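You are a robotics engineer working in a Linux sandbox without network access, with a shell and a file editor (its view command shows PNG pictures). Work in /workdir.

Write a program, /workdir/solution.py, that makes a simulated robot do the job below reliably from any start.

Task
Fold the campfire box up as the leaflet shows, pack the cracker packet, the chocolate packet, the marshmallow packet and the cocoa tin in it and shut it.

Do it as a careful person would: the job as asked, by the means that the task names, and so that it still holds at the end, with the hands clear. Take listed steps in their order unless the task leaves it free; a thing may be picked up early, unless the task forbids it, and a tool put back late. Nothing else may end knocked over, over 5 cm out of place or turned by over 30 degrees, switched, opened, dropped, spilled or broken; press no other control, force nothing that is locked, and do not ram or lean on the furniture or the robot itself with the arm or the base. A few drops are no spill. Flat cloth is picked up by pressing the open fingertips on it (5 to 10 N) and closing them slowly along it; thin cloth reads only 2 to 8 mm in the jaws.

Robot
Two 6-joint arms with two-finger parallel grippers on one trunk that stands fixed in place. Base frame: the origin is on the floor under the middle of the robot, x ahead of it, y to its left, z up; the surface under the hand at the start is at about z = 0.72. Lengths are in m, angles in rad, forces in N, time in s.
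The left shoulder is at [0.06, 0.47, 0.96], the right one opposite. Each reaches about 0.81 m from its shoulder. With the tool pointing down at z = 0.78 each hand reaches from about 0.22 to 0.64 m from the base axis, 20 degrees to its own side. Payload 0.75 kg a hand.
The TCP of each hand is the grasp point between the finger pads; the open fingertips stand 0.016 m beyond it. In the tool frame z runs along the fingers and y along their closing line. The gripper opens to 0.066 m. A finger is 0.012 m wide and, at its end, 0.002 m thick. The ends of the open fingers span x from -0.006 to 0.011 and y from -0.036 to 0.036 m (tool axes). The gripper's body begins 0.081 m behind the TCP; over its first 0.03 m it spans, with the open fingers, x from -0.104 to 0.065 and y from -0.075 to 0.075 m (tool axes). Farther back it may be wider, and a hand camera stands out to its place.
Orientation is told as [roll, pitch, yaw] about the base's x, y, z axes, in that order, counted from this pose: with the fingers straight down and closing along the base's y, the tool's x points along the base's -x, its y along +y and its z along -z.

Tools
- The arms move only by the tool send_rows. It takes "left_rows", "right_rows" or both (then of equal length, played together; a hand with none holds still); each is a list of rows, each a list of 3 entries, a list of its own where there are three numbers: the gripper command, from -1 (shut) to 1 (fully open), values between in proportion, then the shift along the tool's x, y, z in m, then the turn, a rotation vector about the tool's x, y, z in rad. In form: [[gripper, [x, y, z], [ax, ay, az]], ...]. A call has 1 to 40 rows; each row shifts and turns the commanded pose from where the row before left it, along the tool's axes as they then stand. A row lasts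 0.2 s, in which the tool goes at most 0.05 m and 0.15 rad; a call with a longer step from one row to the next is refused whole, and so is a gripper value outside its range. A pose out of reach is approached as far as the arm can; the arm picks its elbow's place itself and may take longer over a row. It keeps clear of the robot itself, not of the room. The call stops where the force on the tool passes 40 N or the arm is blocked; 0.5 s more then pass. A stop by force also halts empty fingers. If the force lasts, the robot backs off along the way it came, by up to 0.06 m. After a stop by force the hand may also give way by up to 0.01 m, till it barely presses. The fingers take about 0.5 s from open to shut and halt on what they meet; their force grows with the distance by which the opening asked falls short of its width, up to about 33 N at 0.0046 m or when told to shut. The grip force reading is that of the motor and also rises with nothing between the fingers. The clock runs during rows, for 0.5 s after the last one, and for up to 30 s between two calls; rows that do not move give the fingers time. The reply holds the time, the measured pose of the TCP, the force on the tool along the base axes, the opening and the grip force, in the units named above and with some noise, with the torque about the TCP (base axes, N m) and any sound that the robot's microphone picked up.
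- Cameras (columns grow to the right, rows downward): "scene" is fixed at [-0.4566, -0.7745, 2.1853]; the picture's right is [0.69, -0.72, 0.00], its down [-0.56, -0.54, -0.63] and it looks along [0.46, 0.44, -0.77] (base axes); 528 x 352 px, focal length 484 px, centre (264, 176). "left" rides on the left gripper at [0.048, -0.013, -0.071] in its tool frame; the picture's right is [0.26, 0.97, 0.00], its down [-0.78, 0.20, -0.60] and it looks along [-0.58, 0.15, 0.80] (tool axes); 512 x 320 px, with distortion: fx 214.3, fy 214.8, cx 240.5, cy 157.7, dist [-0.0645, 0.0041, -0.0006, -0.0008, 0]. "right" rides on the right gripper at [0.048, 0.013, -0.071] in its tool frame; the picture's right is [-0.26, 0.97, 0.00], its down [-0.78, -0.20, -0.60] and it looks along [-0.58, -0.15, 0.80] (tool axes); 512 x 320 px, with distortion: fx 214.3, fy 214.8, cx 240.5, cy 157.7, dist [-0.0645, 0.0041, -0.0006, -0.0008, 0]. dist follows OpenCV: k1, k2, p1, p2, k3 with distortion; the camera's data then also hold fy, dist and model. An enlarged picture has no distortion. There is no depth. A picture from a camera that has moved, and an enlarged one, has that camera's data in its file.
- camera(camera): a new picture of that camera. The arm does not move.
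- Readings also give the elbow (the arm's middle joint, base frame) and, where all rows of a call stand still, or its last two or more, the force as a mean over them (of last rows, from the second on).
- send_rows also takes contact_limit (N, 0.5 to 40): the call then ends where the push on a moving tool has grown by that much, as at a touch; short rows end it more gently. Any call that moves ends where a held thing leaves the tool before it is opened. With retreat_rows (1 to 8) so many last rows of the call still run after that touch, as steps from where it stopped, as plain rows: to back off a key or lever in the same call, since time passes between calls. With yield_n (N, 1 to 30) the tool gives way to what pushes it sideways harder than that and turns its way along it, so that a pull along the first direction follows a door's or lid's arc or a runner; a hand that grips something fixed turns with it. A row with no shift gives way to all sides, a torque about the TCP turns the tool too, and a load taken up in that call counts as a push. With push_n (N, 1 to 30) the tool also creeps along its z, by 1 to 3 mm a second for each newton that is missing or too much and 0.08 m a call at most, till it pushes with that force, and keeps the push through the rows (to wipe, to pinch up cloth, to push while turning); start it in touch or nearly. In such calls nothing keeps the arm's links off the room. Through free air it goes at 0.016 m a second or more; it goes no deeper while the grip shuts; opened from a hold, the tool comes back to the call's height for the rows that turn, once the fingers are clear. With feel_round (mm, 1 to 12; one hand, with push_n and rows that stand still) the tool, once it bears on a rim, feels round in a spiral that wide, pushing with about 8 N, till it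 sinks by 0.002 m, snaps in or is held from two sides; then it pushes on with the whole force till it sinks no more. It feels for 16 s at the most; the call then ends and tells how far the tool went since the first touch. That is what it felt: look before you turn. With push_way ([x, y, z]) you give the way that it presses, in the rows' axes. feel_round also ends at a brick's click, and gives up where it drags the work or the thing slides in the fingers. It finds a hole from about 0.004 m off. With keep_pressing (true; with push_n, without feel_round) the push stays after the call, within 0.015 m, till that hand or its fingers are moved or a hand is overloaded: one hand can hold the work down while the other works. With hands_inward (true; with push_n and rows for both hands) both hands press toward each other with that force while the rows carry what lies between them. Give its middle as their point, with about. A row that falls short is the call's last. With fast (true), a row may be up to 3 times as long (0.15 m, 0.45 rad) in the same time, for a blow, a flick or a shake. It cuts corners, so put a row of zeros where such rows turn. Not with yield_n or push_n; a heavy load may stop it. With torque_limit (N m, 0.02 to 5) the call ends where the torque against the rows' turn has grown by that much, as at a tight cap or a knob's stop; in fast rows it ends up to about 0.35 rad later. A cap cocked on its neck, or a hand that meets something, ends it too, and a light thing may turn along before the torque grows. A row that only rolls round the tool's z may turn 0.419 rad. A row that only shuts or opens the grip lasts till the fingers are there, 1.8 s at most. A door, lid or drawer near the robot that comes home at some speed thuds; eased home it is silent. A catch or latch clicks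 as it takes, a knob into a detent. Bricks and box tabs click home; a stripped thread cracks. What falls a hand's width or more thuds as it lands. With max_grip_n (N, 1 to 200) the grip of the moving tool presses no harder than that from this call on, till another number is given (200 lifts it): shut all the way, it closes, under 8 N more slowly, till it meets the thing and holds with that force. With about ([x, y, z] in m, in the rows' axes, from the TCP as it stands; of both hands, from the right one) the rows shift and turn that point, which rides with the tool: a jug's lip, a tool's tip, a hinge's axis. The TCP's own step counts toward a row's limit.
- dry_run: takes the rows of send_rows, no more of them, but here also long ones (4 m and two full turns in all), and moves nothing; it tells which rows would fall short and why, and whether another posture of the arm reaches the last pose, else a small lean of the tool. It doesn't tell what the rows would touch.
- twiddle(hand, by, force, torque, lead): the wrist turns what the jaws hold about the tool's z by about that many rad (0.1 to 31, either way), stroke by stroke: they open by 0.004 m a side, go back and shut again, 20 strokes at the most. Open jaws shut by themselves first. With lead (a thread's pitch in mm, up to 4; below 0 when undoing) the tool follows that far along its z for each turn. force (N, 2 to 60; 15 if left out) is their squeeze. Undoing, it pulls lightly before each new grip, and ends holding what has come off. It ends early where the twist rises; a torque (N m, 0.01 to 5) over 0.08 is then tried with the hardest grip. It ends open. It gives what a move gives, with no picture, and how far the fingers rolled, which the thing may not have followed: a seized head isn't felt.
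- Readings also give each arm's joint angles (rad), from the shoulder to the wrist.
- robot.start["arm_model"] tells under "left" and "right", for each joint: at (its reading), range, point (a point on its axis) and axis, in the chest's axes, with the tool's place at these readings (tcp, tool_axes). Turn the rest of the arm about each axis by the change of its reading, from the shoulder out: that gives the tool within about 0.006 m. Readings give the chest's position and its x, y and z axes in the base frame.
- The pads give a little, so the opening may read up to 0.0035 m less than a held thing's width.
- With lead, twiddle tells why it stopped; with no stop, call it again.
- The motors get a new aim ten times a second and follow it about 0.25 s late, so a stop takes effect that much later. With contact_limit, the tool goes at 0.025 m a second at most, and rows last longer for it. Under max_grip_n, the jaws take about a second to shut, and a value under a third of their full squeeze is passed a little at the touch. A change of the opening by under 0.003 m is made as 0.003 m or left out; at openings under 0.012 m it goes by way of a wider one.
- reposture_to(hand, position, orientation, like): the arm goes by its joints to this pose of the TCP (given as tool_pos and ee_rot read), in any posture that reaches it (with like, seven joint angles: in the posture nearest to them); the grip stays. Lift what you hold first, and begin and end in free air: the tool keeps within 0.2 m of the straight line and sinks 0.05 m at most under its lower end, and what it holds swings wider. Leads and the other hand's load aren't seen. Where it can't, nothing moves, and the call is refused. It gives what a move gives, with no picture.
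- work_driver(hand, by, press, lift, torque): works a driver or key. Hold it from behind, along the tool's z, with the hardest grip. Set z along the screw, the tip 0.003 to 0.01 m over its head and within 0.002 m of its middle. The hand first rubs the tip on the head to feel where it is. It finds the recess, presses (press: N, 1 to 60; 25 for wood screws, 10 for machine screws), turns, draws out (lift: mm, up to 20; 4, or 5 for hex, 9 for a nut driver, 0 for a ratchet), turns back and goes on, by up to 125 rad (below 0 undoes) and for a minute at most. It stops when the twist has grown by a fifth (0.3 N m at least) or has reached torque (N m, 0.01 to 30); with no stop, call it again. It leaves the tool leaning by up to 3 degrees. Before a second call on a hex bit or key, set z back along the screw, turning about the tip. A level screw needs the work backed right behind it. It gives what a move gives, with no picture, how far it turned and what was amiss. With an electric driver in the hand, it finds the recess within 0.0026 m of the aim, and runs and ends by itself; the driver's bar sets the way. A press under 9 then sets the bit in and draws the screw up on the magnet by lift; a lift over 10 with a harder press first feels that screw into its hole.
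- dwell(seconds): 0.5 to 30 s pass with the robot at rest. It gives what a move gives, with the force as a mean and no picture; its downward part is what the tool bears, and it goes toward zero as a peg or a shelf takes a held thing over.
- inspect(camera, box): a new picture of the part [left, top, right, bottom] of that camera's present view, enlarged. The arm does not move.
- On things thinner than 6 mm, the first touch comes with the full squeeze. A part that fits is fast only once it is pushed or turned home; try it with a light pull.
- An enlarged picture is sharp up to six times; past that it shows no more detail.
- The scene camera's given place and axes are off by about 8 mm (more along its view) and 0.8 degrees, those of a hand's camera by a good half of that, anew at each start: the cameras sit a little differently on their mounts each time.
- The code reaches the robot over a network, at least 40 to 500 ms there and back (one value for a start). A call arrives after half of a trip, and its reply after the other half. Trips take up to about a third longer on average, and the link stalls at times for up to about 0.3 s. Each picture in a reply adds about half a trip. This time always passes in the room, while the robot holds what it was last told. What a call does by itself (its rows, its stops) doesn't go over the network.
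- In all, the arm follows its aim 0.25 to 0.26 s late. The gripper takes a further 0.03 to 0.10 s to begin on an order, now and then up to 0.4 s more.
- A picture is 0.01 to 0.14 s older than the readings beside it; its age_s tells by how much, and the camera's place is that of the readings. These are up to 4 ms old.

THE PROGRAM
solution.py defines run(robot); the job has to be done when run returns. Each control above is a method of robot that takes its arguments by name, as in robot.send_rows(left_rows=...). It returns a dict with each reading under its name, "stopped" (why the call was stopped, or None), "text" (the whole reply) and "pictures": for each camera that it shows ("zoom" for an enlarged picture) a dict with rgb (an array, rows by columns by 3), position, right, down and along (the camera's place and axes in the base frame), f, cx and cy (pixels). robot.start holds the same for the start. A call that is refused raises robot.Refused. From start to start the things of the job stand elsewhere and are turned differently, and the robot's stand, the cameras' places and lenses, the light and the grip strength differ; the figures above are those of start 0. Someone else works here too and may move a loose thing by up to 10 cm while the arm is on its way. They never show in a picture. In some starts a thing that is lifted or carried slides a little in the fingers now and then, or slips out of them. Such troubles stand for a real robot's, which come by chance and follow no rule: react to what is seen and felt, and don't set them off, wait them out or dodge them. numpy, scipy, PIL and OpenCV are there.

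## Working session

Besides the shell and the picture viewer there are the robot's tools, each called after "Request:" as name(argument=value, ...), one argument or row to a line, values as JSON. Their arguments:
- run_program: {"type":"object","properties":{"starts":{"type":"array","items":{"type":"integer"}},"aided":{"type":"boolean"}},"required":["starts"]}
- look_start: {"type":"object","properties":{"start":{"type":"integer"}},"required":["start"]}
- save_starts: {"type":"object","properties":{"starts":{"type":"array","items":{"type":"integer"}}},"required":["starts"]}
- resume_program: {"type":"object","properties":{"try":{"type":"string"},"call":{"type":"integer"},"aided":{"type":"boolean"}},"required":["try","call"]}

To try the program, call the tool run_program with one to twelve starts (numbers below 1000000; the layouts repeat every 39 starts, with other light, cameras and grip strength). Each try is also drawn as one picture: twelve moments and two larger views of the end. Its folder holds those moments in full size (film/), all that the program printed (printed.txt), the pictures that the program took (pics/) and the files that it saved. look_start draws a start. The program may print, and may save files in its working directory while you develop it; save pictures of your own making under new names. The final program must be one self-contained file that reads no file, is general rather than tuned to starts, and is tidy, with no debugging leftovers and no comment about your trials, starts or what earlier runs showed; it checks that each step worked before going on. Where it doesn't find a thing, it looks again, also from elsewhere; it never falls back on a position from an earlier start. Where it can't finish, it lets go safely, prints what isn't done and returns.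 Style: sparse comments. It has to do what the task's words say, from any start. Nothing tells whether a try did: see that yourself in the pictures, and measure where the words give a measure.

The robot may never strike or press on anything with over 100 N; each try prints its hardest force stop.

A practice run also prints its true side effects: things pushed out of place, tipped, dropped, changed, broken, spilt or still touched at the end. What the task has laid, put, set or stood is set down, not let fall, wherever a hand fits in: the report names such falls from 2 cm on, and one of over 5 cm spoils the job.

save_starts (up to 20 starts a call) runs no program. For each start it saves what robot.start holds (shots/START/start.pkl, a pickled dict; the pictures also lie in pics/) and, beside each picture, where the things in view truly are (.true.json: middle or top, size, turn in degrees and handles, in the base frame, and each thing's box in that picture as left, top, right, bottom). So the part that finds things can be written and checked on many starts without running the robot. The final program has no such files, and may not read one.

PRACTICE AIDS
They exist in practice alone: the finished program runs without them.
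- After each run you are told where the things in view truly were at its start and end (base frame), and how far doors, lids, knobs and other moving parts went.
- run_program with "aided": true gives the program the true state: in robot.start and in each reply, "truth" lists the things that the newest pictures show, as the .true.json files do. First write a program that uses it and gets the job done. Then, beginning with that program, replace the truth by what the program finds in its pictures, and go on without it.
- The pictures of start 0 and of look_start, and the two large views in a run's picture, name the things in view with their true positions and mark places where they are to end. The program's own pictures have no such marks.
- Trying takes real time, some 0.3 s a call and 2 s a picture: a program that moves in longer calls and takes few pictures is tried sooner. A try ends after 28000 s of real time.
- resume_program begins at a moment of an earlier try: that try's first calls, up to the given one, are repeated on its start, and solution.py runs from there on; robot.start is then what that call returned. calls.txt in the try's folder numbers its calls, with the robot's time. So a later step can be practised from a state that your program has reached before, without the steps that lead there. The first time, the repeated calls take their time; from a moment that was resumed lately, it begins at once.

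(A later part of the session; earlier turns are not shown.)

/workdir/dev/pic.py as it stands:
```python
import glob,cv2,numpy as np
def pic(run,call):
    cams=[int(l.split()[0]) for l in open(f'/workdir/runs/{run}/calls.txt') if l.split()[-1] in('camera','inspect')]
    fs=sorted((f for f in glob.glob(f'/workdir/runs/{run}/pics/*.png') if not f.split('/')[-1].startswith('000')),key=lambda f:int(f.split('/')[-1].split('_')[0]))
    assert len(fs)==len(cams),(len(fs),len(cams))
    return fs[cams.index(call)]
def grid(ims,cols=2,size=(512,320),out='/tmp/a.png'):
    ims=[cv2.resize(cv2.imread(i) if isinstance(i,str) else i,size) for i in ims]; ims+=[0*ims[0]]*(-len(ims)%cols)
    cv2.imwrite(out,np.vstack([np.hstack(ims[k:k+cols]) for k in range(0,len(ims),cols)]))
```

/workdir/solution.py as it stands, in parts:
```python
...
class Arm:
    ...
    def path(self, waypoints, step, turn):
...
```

Request:
run_program(
  starts=[2036,2055,2065,2038,2061,2048,2029,2042,2051,2057,2041,2040],
)

```text
start 2036: the program ran to its end; ended at 2600 s after 1217 calls; force stops 0; side effects: none; picture: runs/104_start2036/film.png
truly, at the start (base frame, m): campfire box middle [0.393, -0.123, 0.721], turned 13.0 degrees; cracker packet middle [0.719, -0.278, 0.734], turned 130.0 degrees; campfire box inside top [0.393, -0.122, 0.723], turned 13.0 degrees; chocolate packet middle [0.38, -0.412, 0.729], turned 127.0 degrees; marshmallow packet middle [0.505, 0.335, 0.734], turned 131.0 degrees; cocoa tin middle [0.321, 0.338, 0.734], turned 108.0 degrees; campfire box front wall middle [0.418, -0.232, 0.721], turned to -0.0 degrees (shut 90.0, open 0.0); campfire box left front ear middle [0.305, -0.259, 0.721], turned to -0.0 degrees (shut 90.0, open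 0.0); campfire box wall top middle [0.424, -0.26, 0.721], turned to -0.0 degrees (shut 90.0, open 0.0); campfire box left side middle [0.279, -0.15, 0.721], turned to 0.0 degrees (shut 90.0, open 0.0); campfire box inner wall middle [0.431, -0.287, 0.721], turned to -0.0 degrees (shut 90.0, open 0.0); campfire box right front ear middle [0.532, -0.207, 0.721], turned to -0.0 degrees (shut 90.0, open 0.0); campfire box right side middle [0.507, -0.097, 0.721], turned to 0.0 degrees (shut 90.0, open 0.0); campfire box lid middle [0.344, 0.089, 0.721], turned to 0.0 degrees (shut 90.0, open 0.0); campfire box back wall middle [0.368, -0.015, 0.721], turned to -0.0 degrees (shut 90.0, open 0.0); campfire box left back ear middle [0.254, -0.041, 0.721], turned to 0.0 degrees (shut 90.0, open 0.0)
truly, at the end (base frame, m): campfire box middle [0.403, -0.01, 0.721], turned 1.0 degrees; cracker packet middle [0.376, 0.024, 0.737], turned 2.0 degrees; campfire box inside top [0.403, -0.008, 0.723], turned 1.0 degrees; chocolate packet middle [0.433, -0.038, 0.732], turned -179.0 degrees; marshmallow packet middle [0.358, -0.042, 0.737], turned 1.0 degrees; cocoa tin middle [0.461, 0.023, 0.737], turned 137.0 degrees; campfire box left back ear middle [0.339, 0.073, 0.747], turned to 89.4 degrees (shut 90.0, open 0.0); campfire box left lid wing middle [0.317, -0.007, 0.753], turned to 92.9 degrees (shut 90.0, open 0.0); campfire box left side middle [0.312, -0.011, 0.747], turned to 89.3 degrees (shut 90.0, open 0.0); campfire box back wall middle [0.402, 0.078, 0.747], turned to 87.4 degrees (shut 90.0, open 0.0); campfire box lid middle [0.403, -0.003, 0.772], turned to 92.0 degrees (shut 90.0, open 0.0)
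truly, parts that move: campfire box front wall turns from 90 (shut) to 0 (open) degrees: -0 at the start, -0.1 to 90.9 on the way, 89.4 at the end; campfire box left front ear turns from 90 (shut) to 0 (open) degrees: -0 at the start, -42.1 to 163.6 on the way, 89.6 at the end; campfire box wall top turns from 90 (shut) to 0 (open) degrees: -0 at the start, -0 to 97.8 on the way, 89.9 at the end; campfire box left side turns from 90 (shut) to 0 (open) degrees: 0 at the start, 0 to 151.6 on the way, 89.3 at the end; campfire box inner wall turns from 90 (shut) to 0 (open) degrees: -0 at the start, -0.2 to 109.2 on the way, 89.3 at the end; campfire box right front ear turns from 90 (shut) to 0 (open) degrees: -0 at the start, -40.8 to 172 on the way, 89.6 at the end; campfire box right side turns from 90 (shut) to 0 (open) degrees: 0 at the start, 0 to 151.5 on the way, 89.9 at the end; campfire box lid turns from 90 (shut) to 0 (open) degrees: 0 at the start, -1.4 to 92 on the way, 92 at the end
The box is folded, packed and shut.

start 2055: the program ran to its end; ended at 2481 s after 1200 calls; force stops 0; side effects: none; picture: runs/104_start2055/film.png
truly, at the start (base frame, m): campfire box middle [0.466, 0.033, 0.721], turned 169.0 degrees; cracker packet middle [0.55, -0.378, 0.734], turned 12.0 degrees; campfire box inside top [0.465, 0.032, 0.723], turned 169.0 degrees; chocolate packet middle [0.346, -0.366, 0.729], turned 147.0 degrees; marshmallow packet middle [0.717, 0.233, 0.734], turned 90.0 degrees; cocoa tin middle [0.458, 0.337, 0.734], turned -63.0 degrees; campfire box right lid wing middle [0.318, -0.163, 0.721], turned to 0.0 degrees (shut 90.0, open 0.0); campfire box right back ear middle [0.33, -0.053, 0.721], turned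 to 0.0 degrees (shut 90.0, open 0.0); campfire box lid middle [0.423, -0.181, 0.721], turned to 0.0 degrees (shut 90.0, open 0.0); campfire box back wall middle [0.444, -0.076, 0.721], turned to -0.0 degrees (shut 90.0, open 0.0); campfire box right front ear middle [0.373, 0.166, 0.721], turned to -0.0 degrees (shut 90.0, open 0.0); campfire box right side middle [0.351, 0.056, 0.721], turned to 0.0 degrees (shut 90.0, open 0.0); campfire box lid flap middle [0.403, -0.281, 0.721], turned to 0.0 degrees (shut 90.0, open 0.0); campfire box left lid wing middle [0.527, -0.205, 0.721], turned to 0.0 degrees (shut 90.0, open 0.0); campfire box front wall middle [0.487, 0.143, 0.721], turned to -0.0 degrees (shut 90.0, open 0.0); campfire box wall top middle [0.493, 0.171, 0.721], turned to -0.0 degrees (shut 90.0, open 0.0)
truly, at the end (base frame, m): campfire box middle [0.402, 0.009, 0.721], turned -178.0 degrees; long log middle [0.394, -0.94, 0.729], turned 0.0 degrees
truly, parts that move: campfire box right lid wing turns from 90 (shut) to 0 (open) degrees: 0 at the start, 0 to 155.9 on the way, 92.4 at the end; campfire box right back ear turns from 90 (shut) to 0 (open) degrees: 0 at the start, -29.2 to 158.1 on the way, 89.4 at the end; campfire box lid turns from 90 (shut) to 0 (open) degrees: 0 at the start, -0.1 to 92.6 on the way, 92.6 at the end; campfire box back wall turns from 90 (shut) to 0 (open) degrees: -0 at the start, -0.9 to 90.6 on the way, 87.5 at the end; campfire box right front ear turns from 90 (shut) to 0 (open) degrees: -0 at the start, -28.7 to 172 on the way, 89.6 at the end; campfire box right side turns from 90 (shut) to 0 (open) degrees: 0 at the start, 0 to 148.4 on the way, 89.2 at the end; campfire box lid flap turns from 90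 (shut) to 0 (open) degrees: 0 at the start, 0 to 112.1 on the way, 87.1 at the end; campfire box left lid wing turns from 90 (shut) to 0 (open) degrees: 0 at the start, 0 to 151.5 on the way, 90 at the end
The box is folded, packed and shut.

start 2065: the program ran to its end; ended at 2640 s after 1231 calls; force stops 2, the hardest at 45 N; side effects: none; picture: runs/104_start2065/film.png
truly, at the start (base frame, m): campfire box middle [0.437, -0.141, 0.721], turned 31.0 degrees; cracker packet middle [0.691, -0.37, 0.734], turned -124.0 degrees; campfire box inside top [0.436, -0.14, 0.723], turned 31.0 degrees; chocolate packet middle [0.473, -0.421, 0.729], turned -55.0 degrees; marshmallow packet middle [0.555, 0.339, 0.734], turned 90.0 degrees; cocoa tin middle [0.392, 0.218, 0.734], turned -133.0 degrees; campfire box right lid wing middle [0.415, 0.103, 0.721], turned to 0.0 degrees (shut 90.0, open 0.0); campfire box lid middle [0.325, 0.046, 0.721], turned to 0.0 degrees (shut 90.0, open 0.0); campfire box right back ear middle [0.48, 0.014, 0.721], turned to 0.0 degrees (shut 90.0, open 0.0); campfire box lid flap middle [0.273, 0.134, 0.721], turned to 0.0 degrees (shut 90.0, open 0.0); campfire box back wall middle [0.38, -0.045, 0.721], turned to -0.0 degrees (shut 90.0, open 0.0); campfire box left front ear middle [0.395, -0.298, 0.721], turned to -0.0 degrees (shut 90.0, open 0.0); campfire box front wall middle [0.494, -0.237, 0.721], turned to -0.0 degrees (shut 90.0, open 0.0); campfire box wall top middle [0.509, -0.262, 0.721], turned to -0.0 degrees (shut 90.0, open 0.0); campfire box inner wall middle [0.523, -0.286, 0.721], turned to -0.0 degrees (shut 90.0, open 0.0); campfire box left side middle [0.337, -0.201, 0.721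], turned to 0.0 degrees (shut 90.0, open 0.0)
truly, at the end (base frame, m): campfire box middle [0.397, -0.01, 0.721], turned -1.0 degrees; cracker packet middle [0.373, 0.025, 0.737], turned 180.0 degrees; campfire box inside top [0.397, -0.008, 0.723], turned -1.0 degrees; chocolate packet middle [0.426, -0.038, 0.732], turned 0.0 degrees; cocoa tin middle [0.45, 0.023, 0.737], turned -168.0 degrees
truly, parts that move: campfire box right lid wing turns from 90 (shut) to 0 (open) degrees: 0 at the start, 0 to 140.4 on the way, 87.9 at the end; campfire box lid turns from 90 (shut) to 0 (open) degrees: 0 at the start, -0.1 to 93 on the way, 93 at the end; campfire box right back ear turns from 90 (shut) to 0 (open) degrees: 0 at the start, -27.3 to 172 on the way, 89.4 at the end; campfire box lid flap turns from 90 (shut) to 0 (open) degrees: 0 at the start, 0 to 110.7 on the way, 86.7 at the end; campfire box back wall turns from 90 (shut) to 0 (open) degrees: -0 at the start, -0.7 to 90.5 on the way, 87.5 at the end; campfire box left front ear turns from 90 (shut) to 0 (open) degrees: -0 at the start, -54.8 to 161 on the way, 89.6 at the end; campfire box front wall turns from 90 (shut) to 0 (open) degrees: -0 at the start, -0 to 90.6 on the way, 89.4 at the end; campfire box wall top turns from 90 (shut) to 0 (open) degrees: -0 at the start, -0 to 97.9 on the way, 90.8 at the end
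The box is folded, packed and shut.

start 2038: the program ran to its end; ended at 2484 s after 1119 calls; force stops 1, the hardest at 40 N; side effects: none; picture: runs/104_start2038/film.png
truly, at the start (base frame, m): campfire box middle [0.377, -0.041, 0.721], turned -5.0 degrees; cracker packet middle [0.684, -0.338, 0.734], turned 48.0 degrees; campfire box inside top [0.378, -0.039, 0.723], turned -5.0 degrees; chocolate packet middle [0.376, -0.333, 0.729], turned 48.0 degrees; marshmallow packet middle [0.522, 0.396, 0.734], turned 176.0 degrees; cocoa tin middle [0.31, 0.348, 0.734], turned -38.0 degrees; campfire box front wall middle [0.367, -0.152, 0.721], turned to -0.0 degrees (shut 90.0, open 0.0); campfire box wall top middle [0.364, -0.18, 0.721], turned to -0.0 degrees (shut 90.0, open 0.0); campfire box lid middle [0.398, 0.176, 0.721], turned to 0.0 degrees (shut 90.0, open 0.0); campfire box left front ear middle [0.251, -0.142, 0.721], turned to -0.0 degrees (shut 90.0, open 0.0); campfire box inner wall middle [0.362, -0.208, 0.721], turned to -0.0 degrees (shut 90.0, open 0.0); campfire box left lid wing middle [0.292, 0.19, 0.721], turned to 0.0 degrees (shut 90.0, open 0.0); campfire box left side middle [0.261, -0.03, 0.721], turned to 0.0 degrees (shut 90.0, open 0.0); campfire box lid flap middle [0.408, 0.278, 0.721], turned to 0.0 degrees (shut 90.0, open 0.0); campfire box back wall middle [0.388, 0.07, 0.721], turned to -0.0 degrees (shut 90.0, open 0.0); campfire box right lid wing middle [0.504, 0.17, 0.721], turned to 0.0 degrees (shut 90.0, open 0.0)
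truly, at the end (base frame, m): campfire box middle [0.395, -0.013, 0.721], turned 2.0 degrees; cracker packet middle [0.374, 0.024, 0.737], turned 0.0 degrees; campfire box inside top [0.395, -0.011, 0.723], turned 2.0 degrees; chocolate packet middle [0.427, -0.04, 0.732], turned 2.0 degrees; cocoa tin middle [0.449, 0.023, 0.737], turned -124.0 degrees; campfire box left lid wing middle [0.308, -0.011, 0.751], turned to 91.7 degrees (shut 90.0, open 0.0); campfire box left side middle [0.303, -0.016, 0.747], turned to 89.8 degrees (shut 90.0, open 0.0); campfire box back wall middle [0.392, 0.075, 0.747], turned to 87.5 degrees (shut 90.0, open 0.0); campfire box lid middle [0.395, -0.006, 0.77], turned to 93.4 degrees (shut 90.0, open 0.0)
truly, parts that move: campfire box front wall turns from 90 (shut) to 0 (open) degrees: -0 at the start, -0.1 to 90.9 on the way, 89.4 at the end; campfire box wall top turns from 90 (shut) to 0 (open) degrees: -0 at the start, -0 to 98.1 on the way, 90.4 at the end; campfire box lid turns from 90 (shut) to 0 (open) degrees: 0 at the start, -1 to 93.4 on the way, 93.4 at the end; campfire box left front ear turns from 90 (shut) to 0 (open) degrees: -0 at the start, -49.6 to 166.8 on the way, 89.6 at the end; campfire box inner wall turns from 90 (shut) to 0 (open) degrees: -0 at the start, -0.4 to 109.3 on the way, 88.7 at the end; campfire box left lid wing turns from 90 (shut) to 0 (open) degrees: 0 at the start, 0 to 154.4 on the way, 91.7 at the end; campfire box left side turns from 90 (shut) to 0 (open) degrees: 0 at the start, 0 to 153.6 on the way, 89.8 at the end; campfire box lid flap turns from 90 (shut) to 0 (open) degrees: 0 at the start, 0 to 108 on the way, 86.3 at the end
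The box is folded, packed and shut.

start 2061: the program ran to its end; ended at 2742 s after 1209 calls; force stops 0; side effects: none; picture: runs/104_start2061/film.png
truly, at the start (base frame, m): campfire box middle [0.43, -0.004, 0.721], turned 16.0 degrees; cracker packet middle [0.408, -0.323, 0.734], turned 132.0 degrees; campfire box inside top [0.429, -0.003, 0.723], turned 16.0 degrees; chocolate packet middle [0.609, -0.375, 0.729], turned 95.0 degrees; marshmallow packet middle [0.688, 0.311, 0.734], turned -101.0 degrees; cocoa tin middle [0.445, 0.444, 0.734], turned -163.0 degrees; campfire box lid middle [0.368, 0.205, 0.721], turned to 0.0 degrees (shut 90.0, open 0.0); campfire box back wall middle [0.398, 0.103, 0.721], turned to -0.0 degrees (shut 90.0, open 0.0); campfire box right lid wing middle [0.469, 0.238, 0.721], turned to 0.0 degrees (shut 90.0, open 0.0); campfire box left lid wing middle [0.265, 0.178, 0.721], turned to 0.0 degrees (shut 90.0, open 0.0); campfire box right back ear middle [0.51, 0.135, 0.721], turned to 0.0 degrees (shut 90.0, open 0.0); campfire box lid flap middle [0.339, 0.303, 0.721], turned to 0.0 degrees (shut 90.0, open 0.0); campfire box left back ear middle [0.287, 0.069, 0.721], turned to 0.0 degrees (shut 90.0, open 0.0); campfire box left front ear middle [0.35, -0.145, 0.721], turned to -0.0 degrees (shut 90.0, open 0.0); campfire box left side middle [0.318, -0.037, 0.721], turned to 0.0 degrees (shut 90.0, open 0.0); campfire box right side middle [0.542, 0.029, 0.721], turned to 0.0 degrees (shut 90.0, open 0.0)
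truly, at the end (base frame, m): campfire box middle [0.393, -0.019, 0.721], turned -1.0 degrees; cracker packet middle [0.369, 0.017, 0.737], turned 179.0 degrees; campfire box inside top [0.393, -0.017, 0.723], turned -1.0 degrees; chocolate packet middle [0.423, -0.048, 0.732], turned 179.0 degrees; cocoa tin middle [0.448, 0.018, 0.737], turned 145.0 degrees; long log middle [0.394, -0.94, 0.729], turned 0.0 degrees
truly, parts that move: campfire box lid turns from 90 (shut) to 0 (open) degrees: 0 at the start, -1.3 to 92.2 on the way, 92.2 at the end; campfire box back wall turns from 90 (shut) to 0 (open) degrees: -0 at the start, -0.4 to 90.6 on the way, 87.5 at the end; campfire box right lid wing turns from 90 (shut) to 0 (open) degrees: 0 at the start, 0 to 147.7 on the way, 88 at the end; campfire box left lid wing turns from 90 (shut) to 0 (open) degrees: 0 at the start, 0 to 158.3 on the way, 94 at the end; campfire box right back ear turns from 90 (shut) to 0 (open) degrees: 0 at the start, -73.4 to 172 on the way, 89.4 at the end; campfire box lid flap turns from 90 (shut) to 0 (open) degrees: 0 at the start, 0 to 111.4 on the way, 87.4 at the end; campfire box left back ear turns from 90 (shut) to 0 (open) degrees: 0 at the start, -51 to 165.3 on the way, 89.4 at the end; campfire box left front ear turns from 90 (shut) to 0 (open) degrees: -0 at the start, -50.6 to 163 on the way, 89.6 at the end
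The box is folded, packed and shut.

start 2048: the program ran to its end; ended at 2087 s after 1134 calls; force stops 0; side effects: none; picture: runs/104_start2048/film.png
truly, at the start (base frame, m): campfire box middle [0.46, -0.149, 0.721], turned 12.0 degrees; cracker packet middle [0.687, -0.315, 0.734], turned -157.0 degrees; campfire box inside top [0.459, -0.147, 0.723], turned 12.0 degrees; chocolate packet middle [0.37, -0.401, 0.729], turned 119.0 degrees; marshmallow packet middle [0.471, 0.347, 0.734], turned -118.0 degrees; cocoa tin middle [0.328, 0.217, 0.734], turned 98.0 degrees; campfire box left front ear middle [0.368, -0.283, 0.721], turned to -0.0 degrees (shut 90.0, open 0.0); campfire box front wall middle [0.482, -0.258, 0.721], turned to -0.0 degrees (shut 90.0, open 0.0); campfire box wall top middle [0.488, -0.286, 0.721], turned to -0.0 degrees (shut 90.0, open 0.0); campfire box inner wall middle [0.494, -0.313, 0.721], turned to -0.0 degrees (shut 90.0, open 0.0); campfire box left side middle [0.345, -0.172, 0.721], turned to 0.0 degrees (shut 90.0, open 0.0); campfire box right front ear middle [0.596, -0.235, 0.721], turned to -0.0 degrees (shut 90.0, open 0.0); campfire box left lid wing middle [0.31, 0.047, 0.721], turned to 0.0 degrees (shut 90.0, open 0.0); campfire box right side middle [0.574, -0.125, 0.721], turned to 0.0 degrees (shut 90.0, open 0.0); campfire box left back ear middle [0.323, -0.064, 0.721], turned to 0.0 degrees (shut 90.0, open 0.0); campfire box back wall middle [0.437, -0.039, 0.721], turned to -0.0 degrees (shut 90.0, open 0.0)
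truly, at the end (base frame, m): campfire box middle [0.398, -0.011, 0.721], turned -1.0 degrees; cracker packet middle [0.374, 0.026, 0.737], turned -179.0 degrees; campfire box inside top [0.398, -0.009, 0.723], turned -1.0 degrees; chocolate packet middle [0.425, -0.037, 0.732], turned 180.0 degrees; cocoa tin middle [0.451, 0.022, 0.737], turned 33.0 degrees; campfire box left side middle [0.307, -0.009, 0.747], turned to 90.0 degrees (shut 90.0, open 0.0); campfire box wall top middle [0.397, -0.094, 0.772], turned to 89.9 degrees (shut 90.0, open 0.0); campfire box front wall middle [0.397, -0.098, 0.747], turned to 89.4 degrees (shut 90.0, open 0.0); campfire box lid flap middle [0.397, -0.086, 0.75], turned to 87.0 degrees (shut 90.0, open 0.0); campfire box inner wall middle [0.397, -0.091, 0.747], turned to 89.3 degrees (shut 90.0, open 0.0); campfire box lid middle [0.398, -0.004, 0.771], turned to 92.6 degrees (shut 90.0, open 0.0); scrap tray middle [0.39, 0.94, 0.731], turned 0.0 degrees
truly, parts that move: campfire box left front ear turns from 90 (shut) to 0 (open) degrees: -0 at the start, -55.6 to 157.2 on the way, 89.6 at the end; campfire box front wall turns from 90 (shut) to 0 (open) degrees: -0 at the start, -0 to 92.4 on the way, 89.4 at the end; campfire box wall top turns from 90 (shut) to 0 (open) degrees: -0 at the start, -0 to 98.4 on the way, 89.9 at the end; campfire box inner wall turns from 90 (shut) to 0 (open) degrees: -0 at the start, -0.4 to 110 on the way, 89.3 at the end; campfire box left side turns from 90 (shut) to 0 (open) degrees: 0 at the start, 0 to 155.4 on the way, 90 at the end; campfire box right front ear turns from 90 (shut) to 0 (open) degrees: -0 at the start, -18.5 to 172 on the way, 89.6 at the end; campfire box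 left lid wing turns from 90 (shut) to 0 (open) degrees: 0 at the start, 0 to 160.3 on the way, 95.3 at the end; campfire box right side turns from 90 (shut) to 0 (open) degrees: 0 at the start, 0 to 144.9 on the way, 89.3 at the end
The box is folded, packed and shut.

start 2029: the program ran to its end; ended at 2173 s after 1083 calls; force stops 0; side effects: none; picture: runs/104_start2029/film.png
truly, at the start (base frame, m): campfire box middle [0.377, 0.015, 0.721], turned 30.0 degrees; cracker packet middle [0.498, -0.342, 0.734], turned -158.0 degrees; campfire box inside top [0.376, 0.017, 0.723], turned 30.0 degrees; chocolate packet middle [0.277, -0.264, 0.729], turned 114.0 degrees; marshmallow packet middle [0.576, 0.421, 0.734], turned 63.0 degrees; cocoa tin middle [0.41, 0.407, 0.734], turned -116.0 degrees; campfire box right back ear middle [0.421, 0.17, 0.721], turned to 0.0 degrees (shut 90.0, open 0.0); campfire box right lid wing middle [0.357, 0.26, 0.721], turned to 0.0 degrees (shut 90.0, open 0.0); campfire box back wall middle [0.32, 0.112, 0.721], turned to -0.0 degrees (shut 90.0, open 0.0); campfire box lid middle [0.267, 0.204, 0.721], turned to -0.0 degrees (shut 90.0, open 0.0); campfire box left front ear middle [0.333, -0.141, 0.721], turned to -0.0 degrees (shut 90.0, open 0.0); campfire box left side middle [0.276, -0.044, 0.721], turned to 0.0 degrees (shut 90.0, open 0.0); campfire box front wall middle [0.433, -0.081, 0.721], turned to -0.0 degrees (shut 90.0, open 0.0); campfire box right side middle [0.478, 0.074, 0.721], turned to 0.0 degrees (shut 90.0, open 0.0); campfire box wall top middle [0.448, -0.106, 0.721], turned to -0.0 degrees (shut 90.0, open 0.0); campfire box lid flap middle [0.215, 0.292, 0.721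], turned to 0.0 degrees (shut 90.0, open 0.0)
truly, at the end (base frame, m): campfire box middle [0.402, -0.022, 0.721], turned 0.0 degrees; cracker packet middle [0.379, 0.014, 0.737], turned -178.0 degrees; campfire box inside top [0.402, -0.02, 0.723], turned 0.0 degrees; chocolate packet middle [0.435, -0.048, 0.732], turned -180.0 degrees; cocoa tin middle [0.455, 0.013, 0.737], turned -146.0 degrees; long log middle [0.344, -0.89, 0.729], turned 0.0 degrees; long log middle [0.344, -0.941, 0.729], turned 0.0 degrees; short log middle [0.525, -0.89, 0.729], turned 0.0 degrees
truly, parts that move: campfire box right back ear turns from 90 (shut) to 0 (open) degrees: 0 at the start, -64.7 to 172 on the way, 89.5 at the end; campfire box right lid wing turns from 90 (shut) to 0 (open) degrees: 0 at the start, 0 to 160.9 on the way, 95.7 at the end; campfire box back wall turns from 90 (shut) to 0 (open) degrees: -0 at the start, -0.4 to 90.5 on the way, 87.5 at the end; campfire box lid turns from 90 (shut) to 0 (open) degrees: -0 at the start, -1.2 to 93.2 on the way, 93.2 at the end; campfire box left front ear turns from 90 (shut) to 0 (open) degrees: -0 at the start, -27.8 to 160.9 on the way, 89.6 at the end; campfire box left side turns from 90 (shut) to 0 (open) degrees: 0 at the start, 0 to 148 on the way, 89.3 at the end; campfire box front wall turns from 90 (shut) to 0 (open) degrees: -0 at the start, -0.1 to 91.1 on the way, 89.4 at the end; campfire box right side turns from 90 (shut) to 0 (open) degrees: 0 at the start, 0 to 158.7 on the way, 90 at the end
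The box is folded, packed and shut.

start 2042: the program ran to its end; ended at 2284 s after 1130 calls; force stops 1, the hardest at 40 N; side effects: none; picture: runs/104_start2042/film.png
truly, at the start (base frame, m): campfire box middle [0.482, 0.033, 0.721], turned -14.0 degrees; cracker packet middle [0.556, -0.444, 0.734], turned -133.0 degrees; campfire box inside top [0.483, 0.035, 0.723], turned -14.0 degrees; chocolate packet middle [0.542, -0.248, 0.729], turned -118.0 degrees; marshmallow packet middle [0.513, 0.473, 0.734], turned -117.0 degrees; cocoa tin middle [0.331, 0.317, 0.734], turned 129.0 degrees; campfire box left back ear middle [0.395, 0.169, 0.721], turned to 0.0 degrees (shut 90.0, open 0.0); campfire box left front ear middle [0.342, -0.048, 0.721], turned to -0.0 degrees (shut 90.0, open 0.0); campfire box left lid wing middle [0.431, 0.274, 0.721], turned to 0.0 degrees (shut 90.0, open 0.0); campfire box inner wall middle [0.442, -0.13, 0.721], turned to -0.0 degrees (shut 90.0, open 0.0); campfire box wall top middle [0.449, -0.103, 0.721], turned to -0.0 degrees (shut 90.0, open 0.0); campfire box front wall middle [0.456, -0.075, 0.721], turned to -0.0 degrees (shut 90.0, open 0.0); campfire box left side middle [0.369, 0.061, 0.721], turned to 0.0 degrees (shut 90.0, open 0.0); campfire box back wall middle [0.509, 0.142, 0.721], turned to -0.0 degrees (shut 90.0, open 0.0); campfire box lid middle [0.534, 0.245, 0.721], turned to 0.0 degrees (shut 90.0, open 0.0); campfire box right front ear middle [0.569, -0.104, 0.721], turned to -0.0 degrees (shut 90.0, open 0.0)
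truly, at the end (base frame, m): campfire box middle [0.398, -0.013, 0.721], turned 0.0 degrees; cracker packet middle [0.373, 0.025, 0.737], turned 179.0 degrees; campfire box inside top [0.398, -0.011, 0.723], turned 0.0 degrees; chocolate packet middle [0.427, -0.039, 0.732], turned -180.0 degrees; cocoa tin middle [0.453, 0.023, 0.737], turned 123.0 degrees; campfire box left side middle [0.306, -0.013, 0.747], turned to 89.3 degrees (shut 90.0, open 0.0); campfire box wall top middle [0.398, -0.096, 0.772], turned to 89.7 degrees (shut 90.0, open 0.0); campfire box front wall middle [0.398, -0.099, 0.747], turned to 89.4 degrees (shut 90.0, open 0.0); campfire box lid flap middle [0.398, -0.088, 0.75], turned to 86.9 degrees (shut 90.0, open 0.0); campfire box inner wall middle [0.398, -0.092, 0.747], turned to 89.5 degrees (shut 90.0, open 0.0); campfire box lid middle [0.398, -0.005, 0.771], turned to 92.7 degrees (shut 90.0, open 0.0)
truly, parts that move: campfire box left back ear turns from 90 (shut) to 0 (open) degrees: 0 at the start, -14.9 to 164 on the way, 89.4 at the end; campfire box left front ear turns from 90 (shut) to 0 (open) degrees: -0 at the start, -14.7 to 169.7 on the way, 89.6 at the end; campfire box left lid wing turns from 90 (shut) to 0 (open) degrees: 0 at the start, 0 to 154.4 on the way, 91.8 at the end; campfire box inner wall turns from 90 (shut) to 0 (open) degrees: -0 at the start, -0.3 to 108.9 on the way, 89.5 at the end; campfire box wall top turns from 90 (shut) to 0 (open) degrees: -0 at the start, -0 to 98 on the way, 89.7 at the end; campfire box front wall turns from 90 (shut) to 0 (open) degrees: -0 at the start, -0 to 91.2 on the way, 89.4 at the end; campfire box left side turns from 90 (shut) to 0 (open) degrees: 0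 at the start, 0 to 143.1 on the way, 89.3 at the end; campfire box back wall turns from 90 (shut) to 0 (open) degrees: -0 at the start, -0.8 to 90.5 on the way, 87.5 at the end
The box is folded, packed and shut.

start 2051: the program ran to its end; ended at 2082 s after 1108 calls; force stops 0; side effects: none; picture: runs/104_start2051/film.png
truly, at the start (base frame, m): campfire box middle [0.433, -0.18, 0.721], turned 12.0 degrees; cracker packet middle [0.62, -0.39, 0.734], turned -171.0 degrees; campfire box inside top [0.433, -0.178, 0.723], turned 12.0 degrees; chocolate packet middle [0.348, -0.451, 0.729], turned -152.0 degrees; marshmallow packet middle [0.496, 0.197, 0.734], turned 70.0 degrees; cocoa tin middle [0.378, 0.217, 0.734], turned -47.0 degrees; campfire box left front ear middle [0.344, -0.315, 0.721], turned to -0.0 degrees (shut 90.0, open 0.0); campfire box lid middle [0.386, 0.033, 0.721], turned to 0.0 degrees (shut 90.0, open 0.0); campfire box left lid wing middle [0.281, 0.014, 0.721], turned to 0.0 degrees (shut 90.0, open 0.0); campfire box wall top middle [0.463, -0.317, 0.721], turned to -0.0 degrees (shut 90.0, open 0.0); campfire box front wall middle [0.457, -0.289, 0.721], turned to -0.0 degrees (shut 90.0, open 0.0); campfire box inner wall middle [0.469, -0.344, 0.721], turned to -0.0 degrees (shut 90.0, open 0.0); campfire box lid flap middle [0.364, 0.133, 0.721], turned to 0.0 degrees (shut 90.0, open 0.0); campfire box back wall middle [0.409, -0.071, 0.721], turned to -0.0 degrees (shut 90.0, open 0.0); campfire box left side middle [0.319, -0.205, 0.721], turned to 0.0 degrees (shut 90.0, open 0.0); campfire box right lid wing middle [0.489, 0.06, 0.721], turned to 0.0 degrees (shut 90.0, open 0.0)
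truly, at the end (base frame, m): campfire box middle [0.403, -0.013, 0.721], turned -1.0 degrees; cracker packet middle [0.378, 0.024, 0.737], turned 179.0 degrees; campfire box inside top [0.403, -0.011, 0.723], turned -1.0 degrees; chocolate packet middle [0.435, -0.041, 0.732], turned -1.0 degrees; cocoa tin middle [0.458, 0.021, 0.737], turned -47.0 degrees; scrap tray middle [0.44, 0.89, 0.731], turned 0.0 degrees
truly, parts that move: campfire box left front ear turns from 90 (shut) to 0 (open) degrees: -0 at the start, -27.8 to 158.8 on the way, 89.6 at the end; campfire box lid turns from 90 (shut) to 0 (open) degrees: 0 at the start, -1.3 to 93.2 on the way, 93.2 at the end; campfire box left lid wing turns from 90 (shut) to 0 (open) degrees: 0 at the start, 0 to 157.6 on the way, 93.4 at the end; campfire box wall top turns from 90 (shut) to 0 (open) degrees: -0 at the start, -0 to 98.4 on the way, 90 at the end; campfire box front wall turns from 90 (shut) to 0 (open) degrees: -0 at the start, -0 to 91.3 on the way, 89.4 at the end; campfire box inner wall turns from 90 (shut) to 0 (open) degrees: -0 at the start, -0.3 to 109.4 on the way, 89.2 at the end; campfire box lid flap turns from 90 (shut) to 0 (open) degrees: 0 at the start, 0 to 108.7 on the way, 86.5 at the end; campfire box back wall turns from 90 (shut) to 0 (open) degrees: -0 at the start, -0.6 to 90.5 on the way, 87.5 at the end
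The box is folded, packed and shut.

start 2057: the program ran to its end; ended at 2780 s after 1180 calls; force stops 0; side effects: none; picture: runs/104_start2057/film.png
truly, at the start (base frame, m): campfire box middle [0.349, -0.07, 0.721], turned 4.0 degrees; cracker packet middle [0.568, -0.438, 0.734], turned 55.0 degrees; campfire box inside top [0.349, -0.069, 0.723], turned 4.0 degrees; chocolate packet middle [0.428, -0.421, 0.729], turned -138.0 degrees; marshmallow packet middle [0.535, 0.354, 0.734], turned -93.0 degrees; cocoa tin middle [0.452, 0.369, 0.734], turned 167.0 degrees; campfire box wall top middle [0.359, -0.21, 0.721], turned to -0.0 degrees (shut 90.0, open 0.0); campfire box front wall middle [0.357, -0.182, 0.721], turned to -0.0 degrees (shut 90.0, open 0.0); campfire box inner wall middle [0.361, -0.238, 0.721], turned to -0.0 degrees (shut 90.0, open 0.0); campfire box right lid wing middle [0.44, 0.158, 0.721], turned to 0.0 degrees (shut 90.0, open 0.0); campfire box lid middle [0.334, 0.147, 0.721], turned to 0.0 degrees (shut 90.0, open 0.0); campfire box back wall middle [0.341, 0.041, 0.721], turned to -0.0 degrees (shut 90.0, open 0.0); campfire box right back ear middle [0.458, 0.048, 0.721], turned to 0.0 degrees (shut 90.0, open 0.0); campfire box right front ear middle [0.473, -0.175, 0.721], turned to -0.0 degrees (shut 90.0, open 0.0); campfire box lid flap middle [0.327, 0.249, 0.721], turned to 0.0 degrees (shut 90.0, open 0.0); campfire box left front ear middle [0.24, -0.191, 0.721], turned to -0.0 degrees (shut 90.0, open 0.0)
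truly, at the end (base frame, m): campfire box middle [0.401, -0.02, 0.721], turned -1.0 degrees; cracker packet middle [0.378, 0.016, 0.737], turned 179.0 degrees; campfire box inside top [0.401, -0.019, 0.723], turned -1.0 degrees; chocolate packet middle [0.429, -0.051, 0.732], turned 179.0 degrees; cocoa tin middle [0.454, 0.013, 0.737], turned -133.0 degrees; campfire box left side middle [0.31, -0.019, 0.747], turned to 89.8 degrees (shut 90.0, open 0.0); campfire box left lid wing middle [0.315, -0.015, 0.75], turned to 92.8 degrees (shut 90.0, open 0.0); campfire box wall top middle [0.4, -0.104, 0.771], turned to 91.3 degrees (shut 90.0, open 0.0); campfire box front wall middle [0.4, -0.107, 0.747], turned to 89.5 degrees (shut 90.0, open 0.0); campfire box inner wall middle [0.4, -0.101, 0.747], turned to 89.2 degrees (shut 90.0, open 0.0); campfire box lid flap middle [0.4, -0.096, 0.747], turned to 84.7 degrees (shut 90.0, open 0.0); campfire box lid middle [0.401, -0.013, 0.77], turned to 93.7 degrees (shut 90.0, open 0.0); scrap tray middle [0.39, 0.94, 0.731], turned 0.0 degrees
truly, parts that move: campfire box wall top turns from 90 (shut) to 0 (open) degrees: -0 at the start, -0 to 98.2 on the way, 91.3 at the end; campfire box front wall turns from 90 (shut) to 0 (open) degrees: -0 at the start, -0.1 to 91.3 on the way, 89.5 at the end; campfire box inner wall turns from 90 (shut) to 0 (open) degrees: -0 at the start, -0.3 to 108.7 on the way, 89.2 at the end; campfire box right lid wing turns from 90 (shut) to 0 (open) degrees: 0 at the start, 0 to 150.8 on the way, 89.4 at the end; campfire box lid turns from 90 (shut) to 0 (open) degrees: 0 at the start, -0.1 to 93.7 on the way, 93.7 at the end; campfire box back wall turns from 90 (shut) to 0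 (open) degrees: -0 at the start, -0.6 to 90.5 on the way, 87.6 at the end; campfire box right back ear turns from 90 (shut) to 0 (open) degrees: 0 at the start, -22.2 to 172 on the way, 89.4 at the end; campfire box right front ear turns from 90 (shut) to 0 (open) degrees: -0 at the start, -21.8 to 172 on the way, 89.6 at the end
The box is folded, packed and shut.

start 2041: the program ran to its end; ended at 2227 s after 1188 calls; force stops 3, the hardest at 46 N; side effects: none; picture: runs/104_start2041/film.png
truly, at the start (base frame, m): campfire box middle [0.466, 0.004, 0.721], turned -3.0 degrees; cracker packet middle [0.642, -0.325, 0.734], turned 53.0 degrees; campfire box inside top [0.466, 0.006, 0.723], turned -3.0 degrees; chocolate packet middle [0.383, -0.306, 0.729], turned -78.0 degrees; marshmallow packet middle [0.656, 0.338, 0.734], turned -101.0 degrees; cocoa tin middle [0.354, 0.445, 0.734], turned -46.0 degrees; campfire box left lid wing middle [0.372, 0.231, 0.721], turned to 0.0 degrees (shut 90.0, open 0.0); campfire box left back ear middle [0.356, 0.122, 0.721], turned to 0.0 degrees (shut 90.0, open 0.0); campfire box left front ear middle [0.344, -0.102, 0.721], turned to -0.0 degrees (shut 90.0, open 0.0); campfire box lid middle [0.478, 0.222, 0.721], turned to 0.0 degrees (shut 90.0, open 0.0); campfire box back wall middle [0.472, 0.116, 0.721], turned to -0.0 degrees (shut 90.0, open 0.0); campfire box inner wall middle [0.457, -0.164, 0.721], turned to -0.0 degrees (shut 90.0, open 0.0); campfire box wall top middle [0.459, -0.136, 0.721], turned to -0.0 degrees (shut 90.0, open 0.0); campfire box front wall middle [0.46, -0.107, 0.721], turned to -0.0 degrees (shut 90.0, open 0.0); campfire box lid flap middle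 [0.484, 0.324, 0.721], turned to 0.0 degrees (shut 90.0, open 0.0); campfire box left side middle [0.35, 0.01, 0.721], turned to 0.0 degrees (shut 90.0, open 0.0)
truly, at the end (base frame, m): campfire box middle [0.405, -0.021, 0.721], turned -1.0 degrees; cracker packet middle [0.381, 0.012, 0.737], turned -1.0 degrees; campfire box inside top [0.405, -0.019, 0.723], turned -1.0 degrees; chocolate packet middle [0.436, -0.054, 0.732], turned -1.0 degrees; cocoa tin middle [0.461, 0.011, 0.737], turned -103.0 degrees; long log middle [0.344, -0.94, 0.729], turned 0.0 degrees
truly, parts that move: campfire box left lid wing turns from 90 (shut) to 0 (open) degrees: 0 at the start, 0 to 153.1 on the way, 90.4 at the end; campfire box left back ear turns from 90 (shut) to 0 (open) degrees: 0 at the start, -39.2 to 172 on the way, 89.4 at the end; campfire box left front ear turns from 90 (shut) to 0 (open) degrees: -0 at the start, -38.7 to 157.3 on the way, 89.6 at the end; campfire box lid turns from 90 (shut) to 0 (open) degrees: 0 at the start, -1.3 to 93.5 on the way, 93.5 at the end; campfire box back wall turns from 90 (shut) to 0 (open) degrees: -0 at the start, -1 to 90.5 on the way, 87.6 at the end; campfire box inner wall turns from 90 (shut) to 0 (open) degrees: -0 at the start, -0.2 to 109.2 on the way, 88.3 at the end; campfire box wall top turns from 90 (shut) to 0 (open) degrees: -0 at the start, -0 to 97.6 on the way, 90.9 at the end; campfire box front wall turns from 90 (shut) to 0 (open) degrees: -0 at the start, -0.1 to 91.2 on the way, 89.4 at the end
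The box is folded, packed and shut.

start 2040: the program ran to its end; ended at 2222 s after 1110 calls; force stops 0; side effects: none; picture: runs/104_start2040/film.png
truly, at the start (base frame, m): campfire box middle [0.367, 0.039, 0.721], turned 12.0 degrees; cracker packet middle [0.615, -0.229, 0.734], turned 164.0 degrees; campfire box inside top [0.366, 0.04, 0.723], turned 12.0 degrees; chocolate packet middle [0.359, -0.272, 0.729], turned 131.0 degrees; marshmallow packet middle [0.617, 0.459, 0.734], turned -41.0 degrees; cocoa tin middle [0.561, 0.35, 0.734], turned 36.0 degrees; campfire box wall top middle [0.397, -0.098, 0.721], turned to -0.0 degrees (shut 90.0, open 0.0); campfire box front wall middle [0.391, -0.071, 0.721], turned to -0.0 degrees (shut 90.0, open 0.0); campfire box left front ear middle [0.277, -0.096, 0.721], turned to -0.0 degrees (shut 90.0, open 0.0); campfire box inner wall middle [0.402, -0.126, 0.721], turned to -0.0 degrees (shut 90.0, open 0.0); campfire box back wall middle [0.343, 0.148, 0.721], turned to -0.0 degrees (shut 90.0, open 0.0); campfire box lid middle [0.32, 0.252, 0.721], turned to 0.0 degrees (shut 90.0, open 0.0); campfire box right back ear middle [0.457, 0.172, 0.721], turned to 0.0 degrees (shut 90.0, open 0.0); campfire box right lid wing middle [0.423, 0.278, 0.721], turned to 0.0 degrees (shut 90.0, open 0.0); campfire box left side middle [0.253, 0.014, 0.721], turned to 0.0 degrees (shut 90.0, open 0.0); campfire box right front ear middle [0.504, -0.047, 0.721], turned to -0.0 degrees (shut 90.0, open 0.0)
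truly, at the end (base frame, m): campfire box middle [0.399, -0.01, 0.721], turned -1.0 degrees; cracker packet middle [0.375, 0.029, 0.737], turned -180.0 degrees; campfire box inside top [0.399, -0.008, 0.723], turned -1.0 degrees; chocolate packet middle [0.428, -0.039, 0.732], turned -1.0 degrees; cocoa tin middle [0.455, 0.023, 0.737], turned 34.0 degrees; campfire box left back ear middle [0.337, 0.074, 0.747], turned to 89.4 degrees (shut 90.0, open 0.0); long log middle [0.344, -0.89, 0.729], turned 0.0 degrees; campfire box left lid wing middle [0.314, -0.004, 0.75], turned to 93.9 degrees (shut 90.0, open 0.0); campfire box left side middle [0.308, -0.009, 0.747], turned to 89.9 degrees (shut 90.0, open 0.0); campfire box back wall middle [0.401, 0.078, 0.747], turned to 87.6 degrees (shut 90.0, open 0.0); long log middle [0.344, -0.941, 0.729], turned 0.0 degrees; campfire box lid middle [0.399, -0.003, 0.77], turned to 93.7 degrees (shut 90.0, open 0.0); short log middle [0.525, -0.89, 0.729], turned 0.0 degrees
truly, parts that move: campfire box wall top turns from 90 (shut) to 0 (open) degrees: -0 at the start, -0 to 98.2 on the way, 89.4 at the end; campfire box front wall turns from 90 (shut) to 0 (open) degrees: -0 at the start, -0.1 to 92 on the way, 89.4 at the end; campfire box left front ear turns from 90 (shut) to 0 (open) degrees: -0 at the start, -52.2 to 156.6 on the way, 89.6 at the end; campfire box inner wall turns from 90 (shut) to 0 (open) degrees: -0 at the start, -0.1 to 109.2 on the way, 89.8 at the end; campfire box back wall turns from 90 (shut) to 0 (open) degrees: -0 at the start, -0.7 to 90.5 on the way, 87.6 at the end; campfire box lid turns from 90 (shut) to 0 (open) degrees: 0 at the start, -0.1 to 93.7 on the way, 93.7 at the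 end; campfire box right back ear turns from 90 (shut) to 0 (open) degrees: 0 at the start, -19.6 to 172 on the way, 89.5 at the end; campfire box right lid wing turns from 90 (shut) to 0 (open) degrees: 0 at the start, 0 to 155.3 on the way, 92.3 at the end
The box is folded, packed and shut.
```

```bash
cd /workdir
cmp solution.py dev/solution_104.py && echo same; ls runs/104_start2055 runs/104_start2055/film; tail -4 runs/104_start2055/calls.txt; cat runs/104_start2055/printed.txt
python - <<'EOF'
import sys,glob,cv2,numpy as np; sys.path.insert(0,'dev')
from pic import *
runs=sorted(glob.glob('runs/104_*'))
ims=[]
for r in runs:
    z=sorted(glob.glob(r+'/pics/*_zoom.png'),key=lambda f:int(f.split('/')[-1].split('_')[0]))
    for f in z[-2:]:
        im=cv2.resize(cv2.imread(f),(300,260)); cv2.putText(im,r[-4:]+' '+f.split('/')[-1][:-9],(4,18),0,0.55,(255,255,255),2); ims.append(im)
grid(ims,6,(300,260),'/tmp/a.png')
EOF
```

```text
same
runs/104_start2055:
calls.txt
film
film.png
pics
printed.txt
solution.py

runs/104_start2055/film:
00_0s.png
01_61s.png
02_135s.png
03_222s.png
04_348s.png
05_541s.png
06_822s.png
07_1024s.png
08_1266s.png
09_1557s.png
10_2020s.png
11_2481s.png
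1197 2470.2 s inspect
1198 2475.5 s send_rows
1199 2475.8 s camera
1200 2481.3 s send_rows
The box is folded, packed and shut.
```

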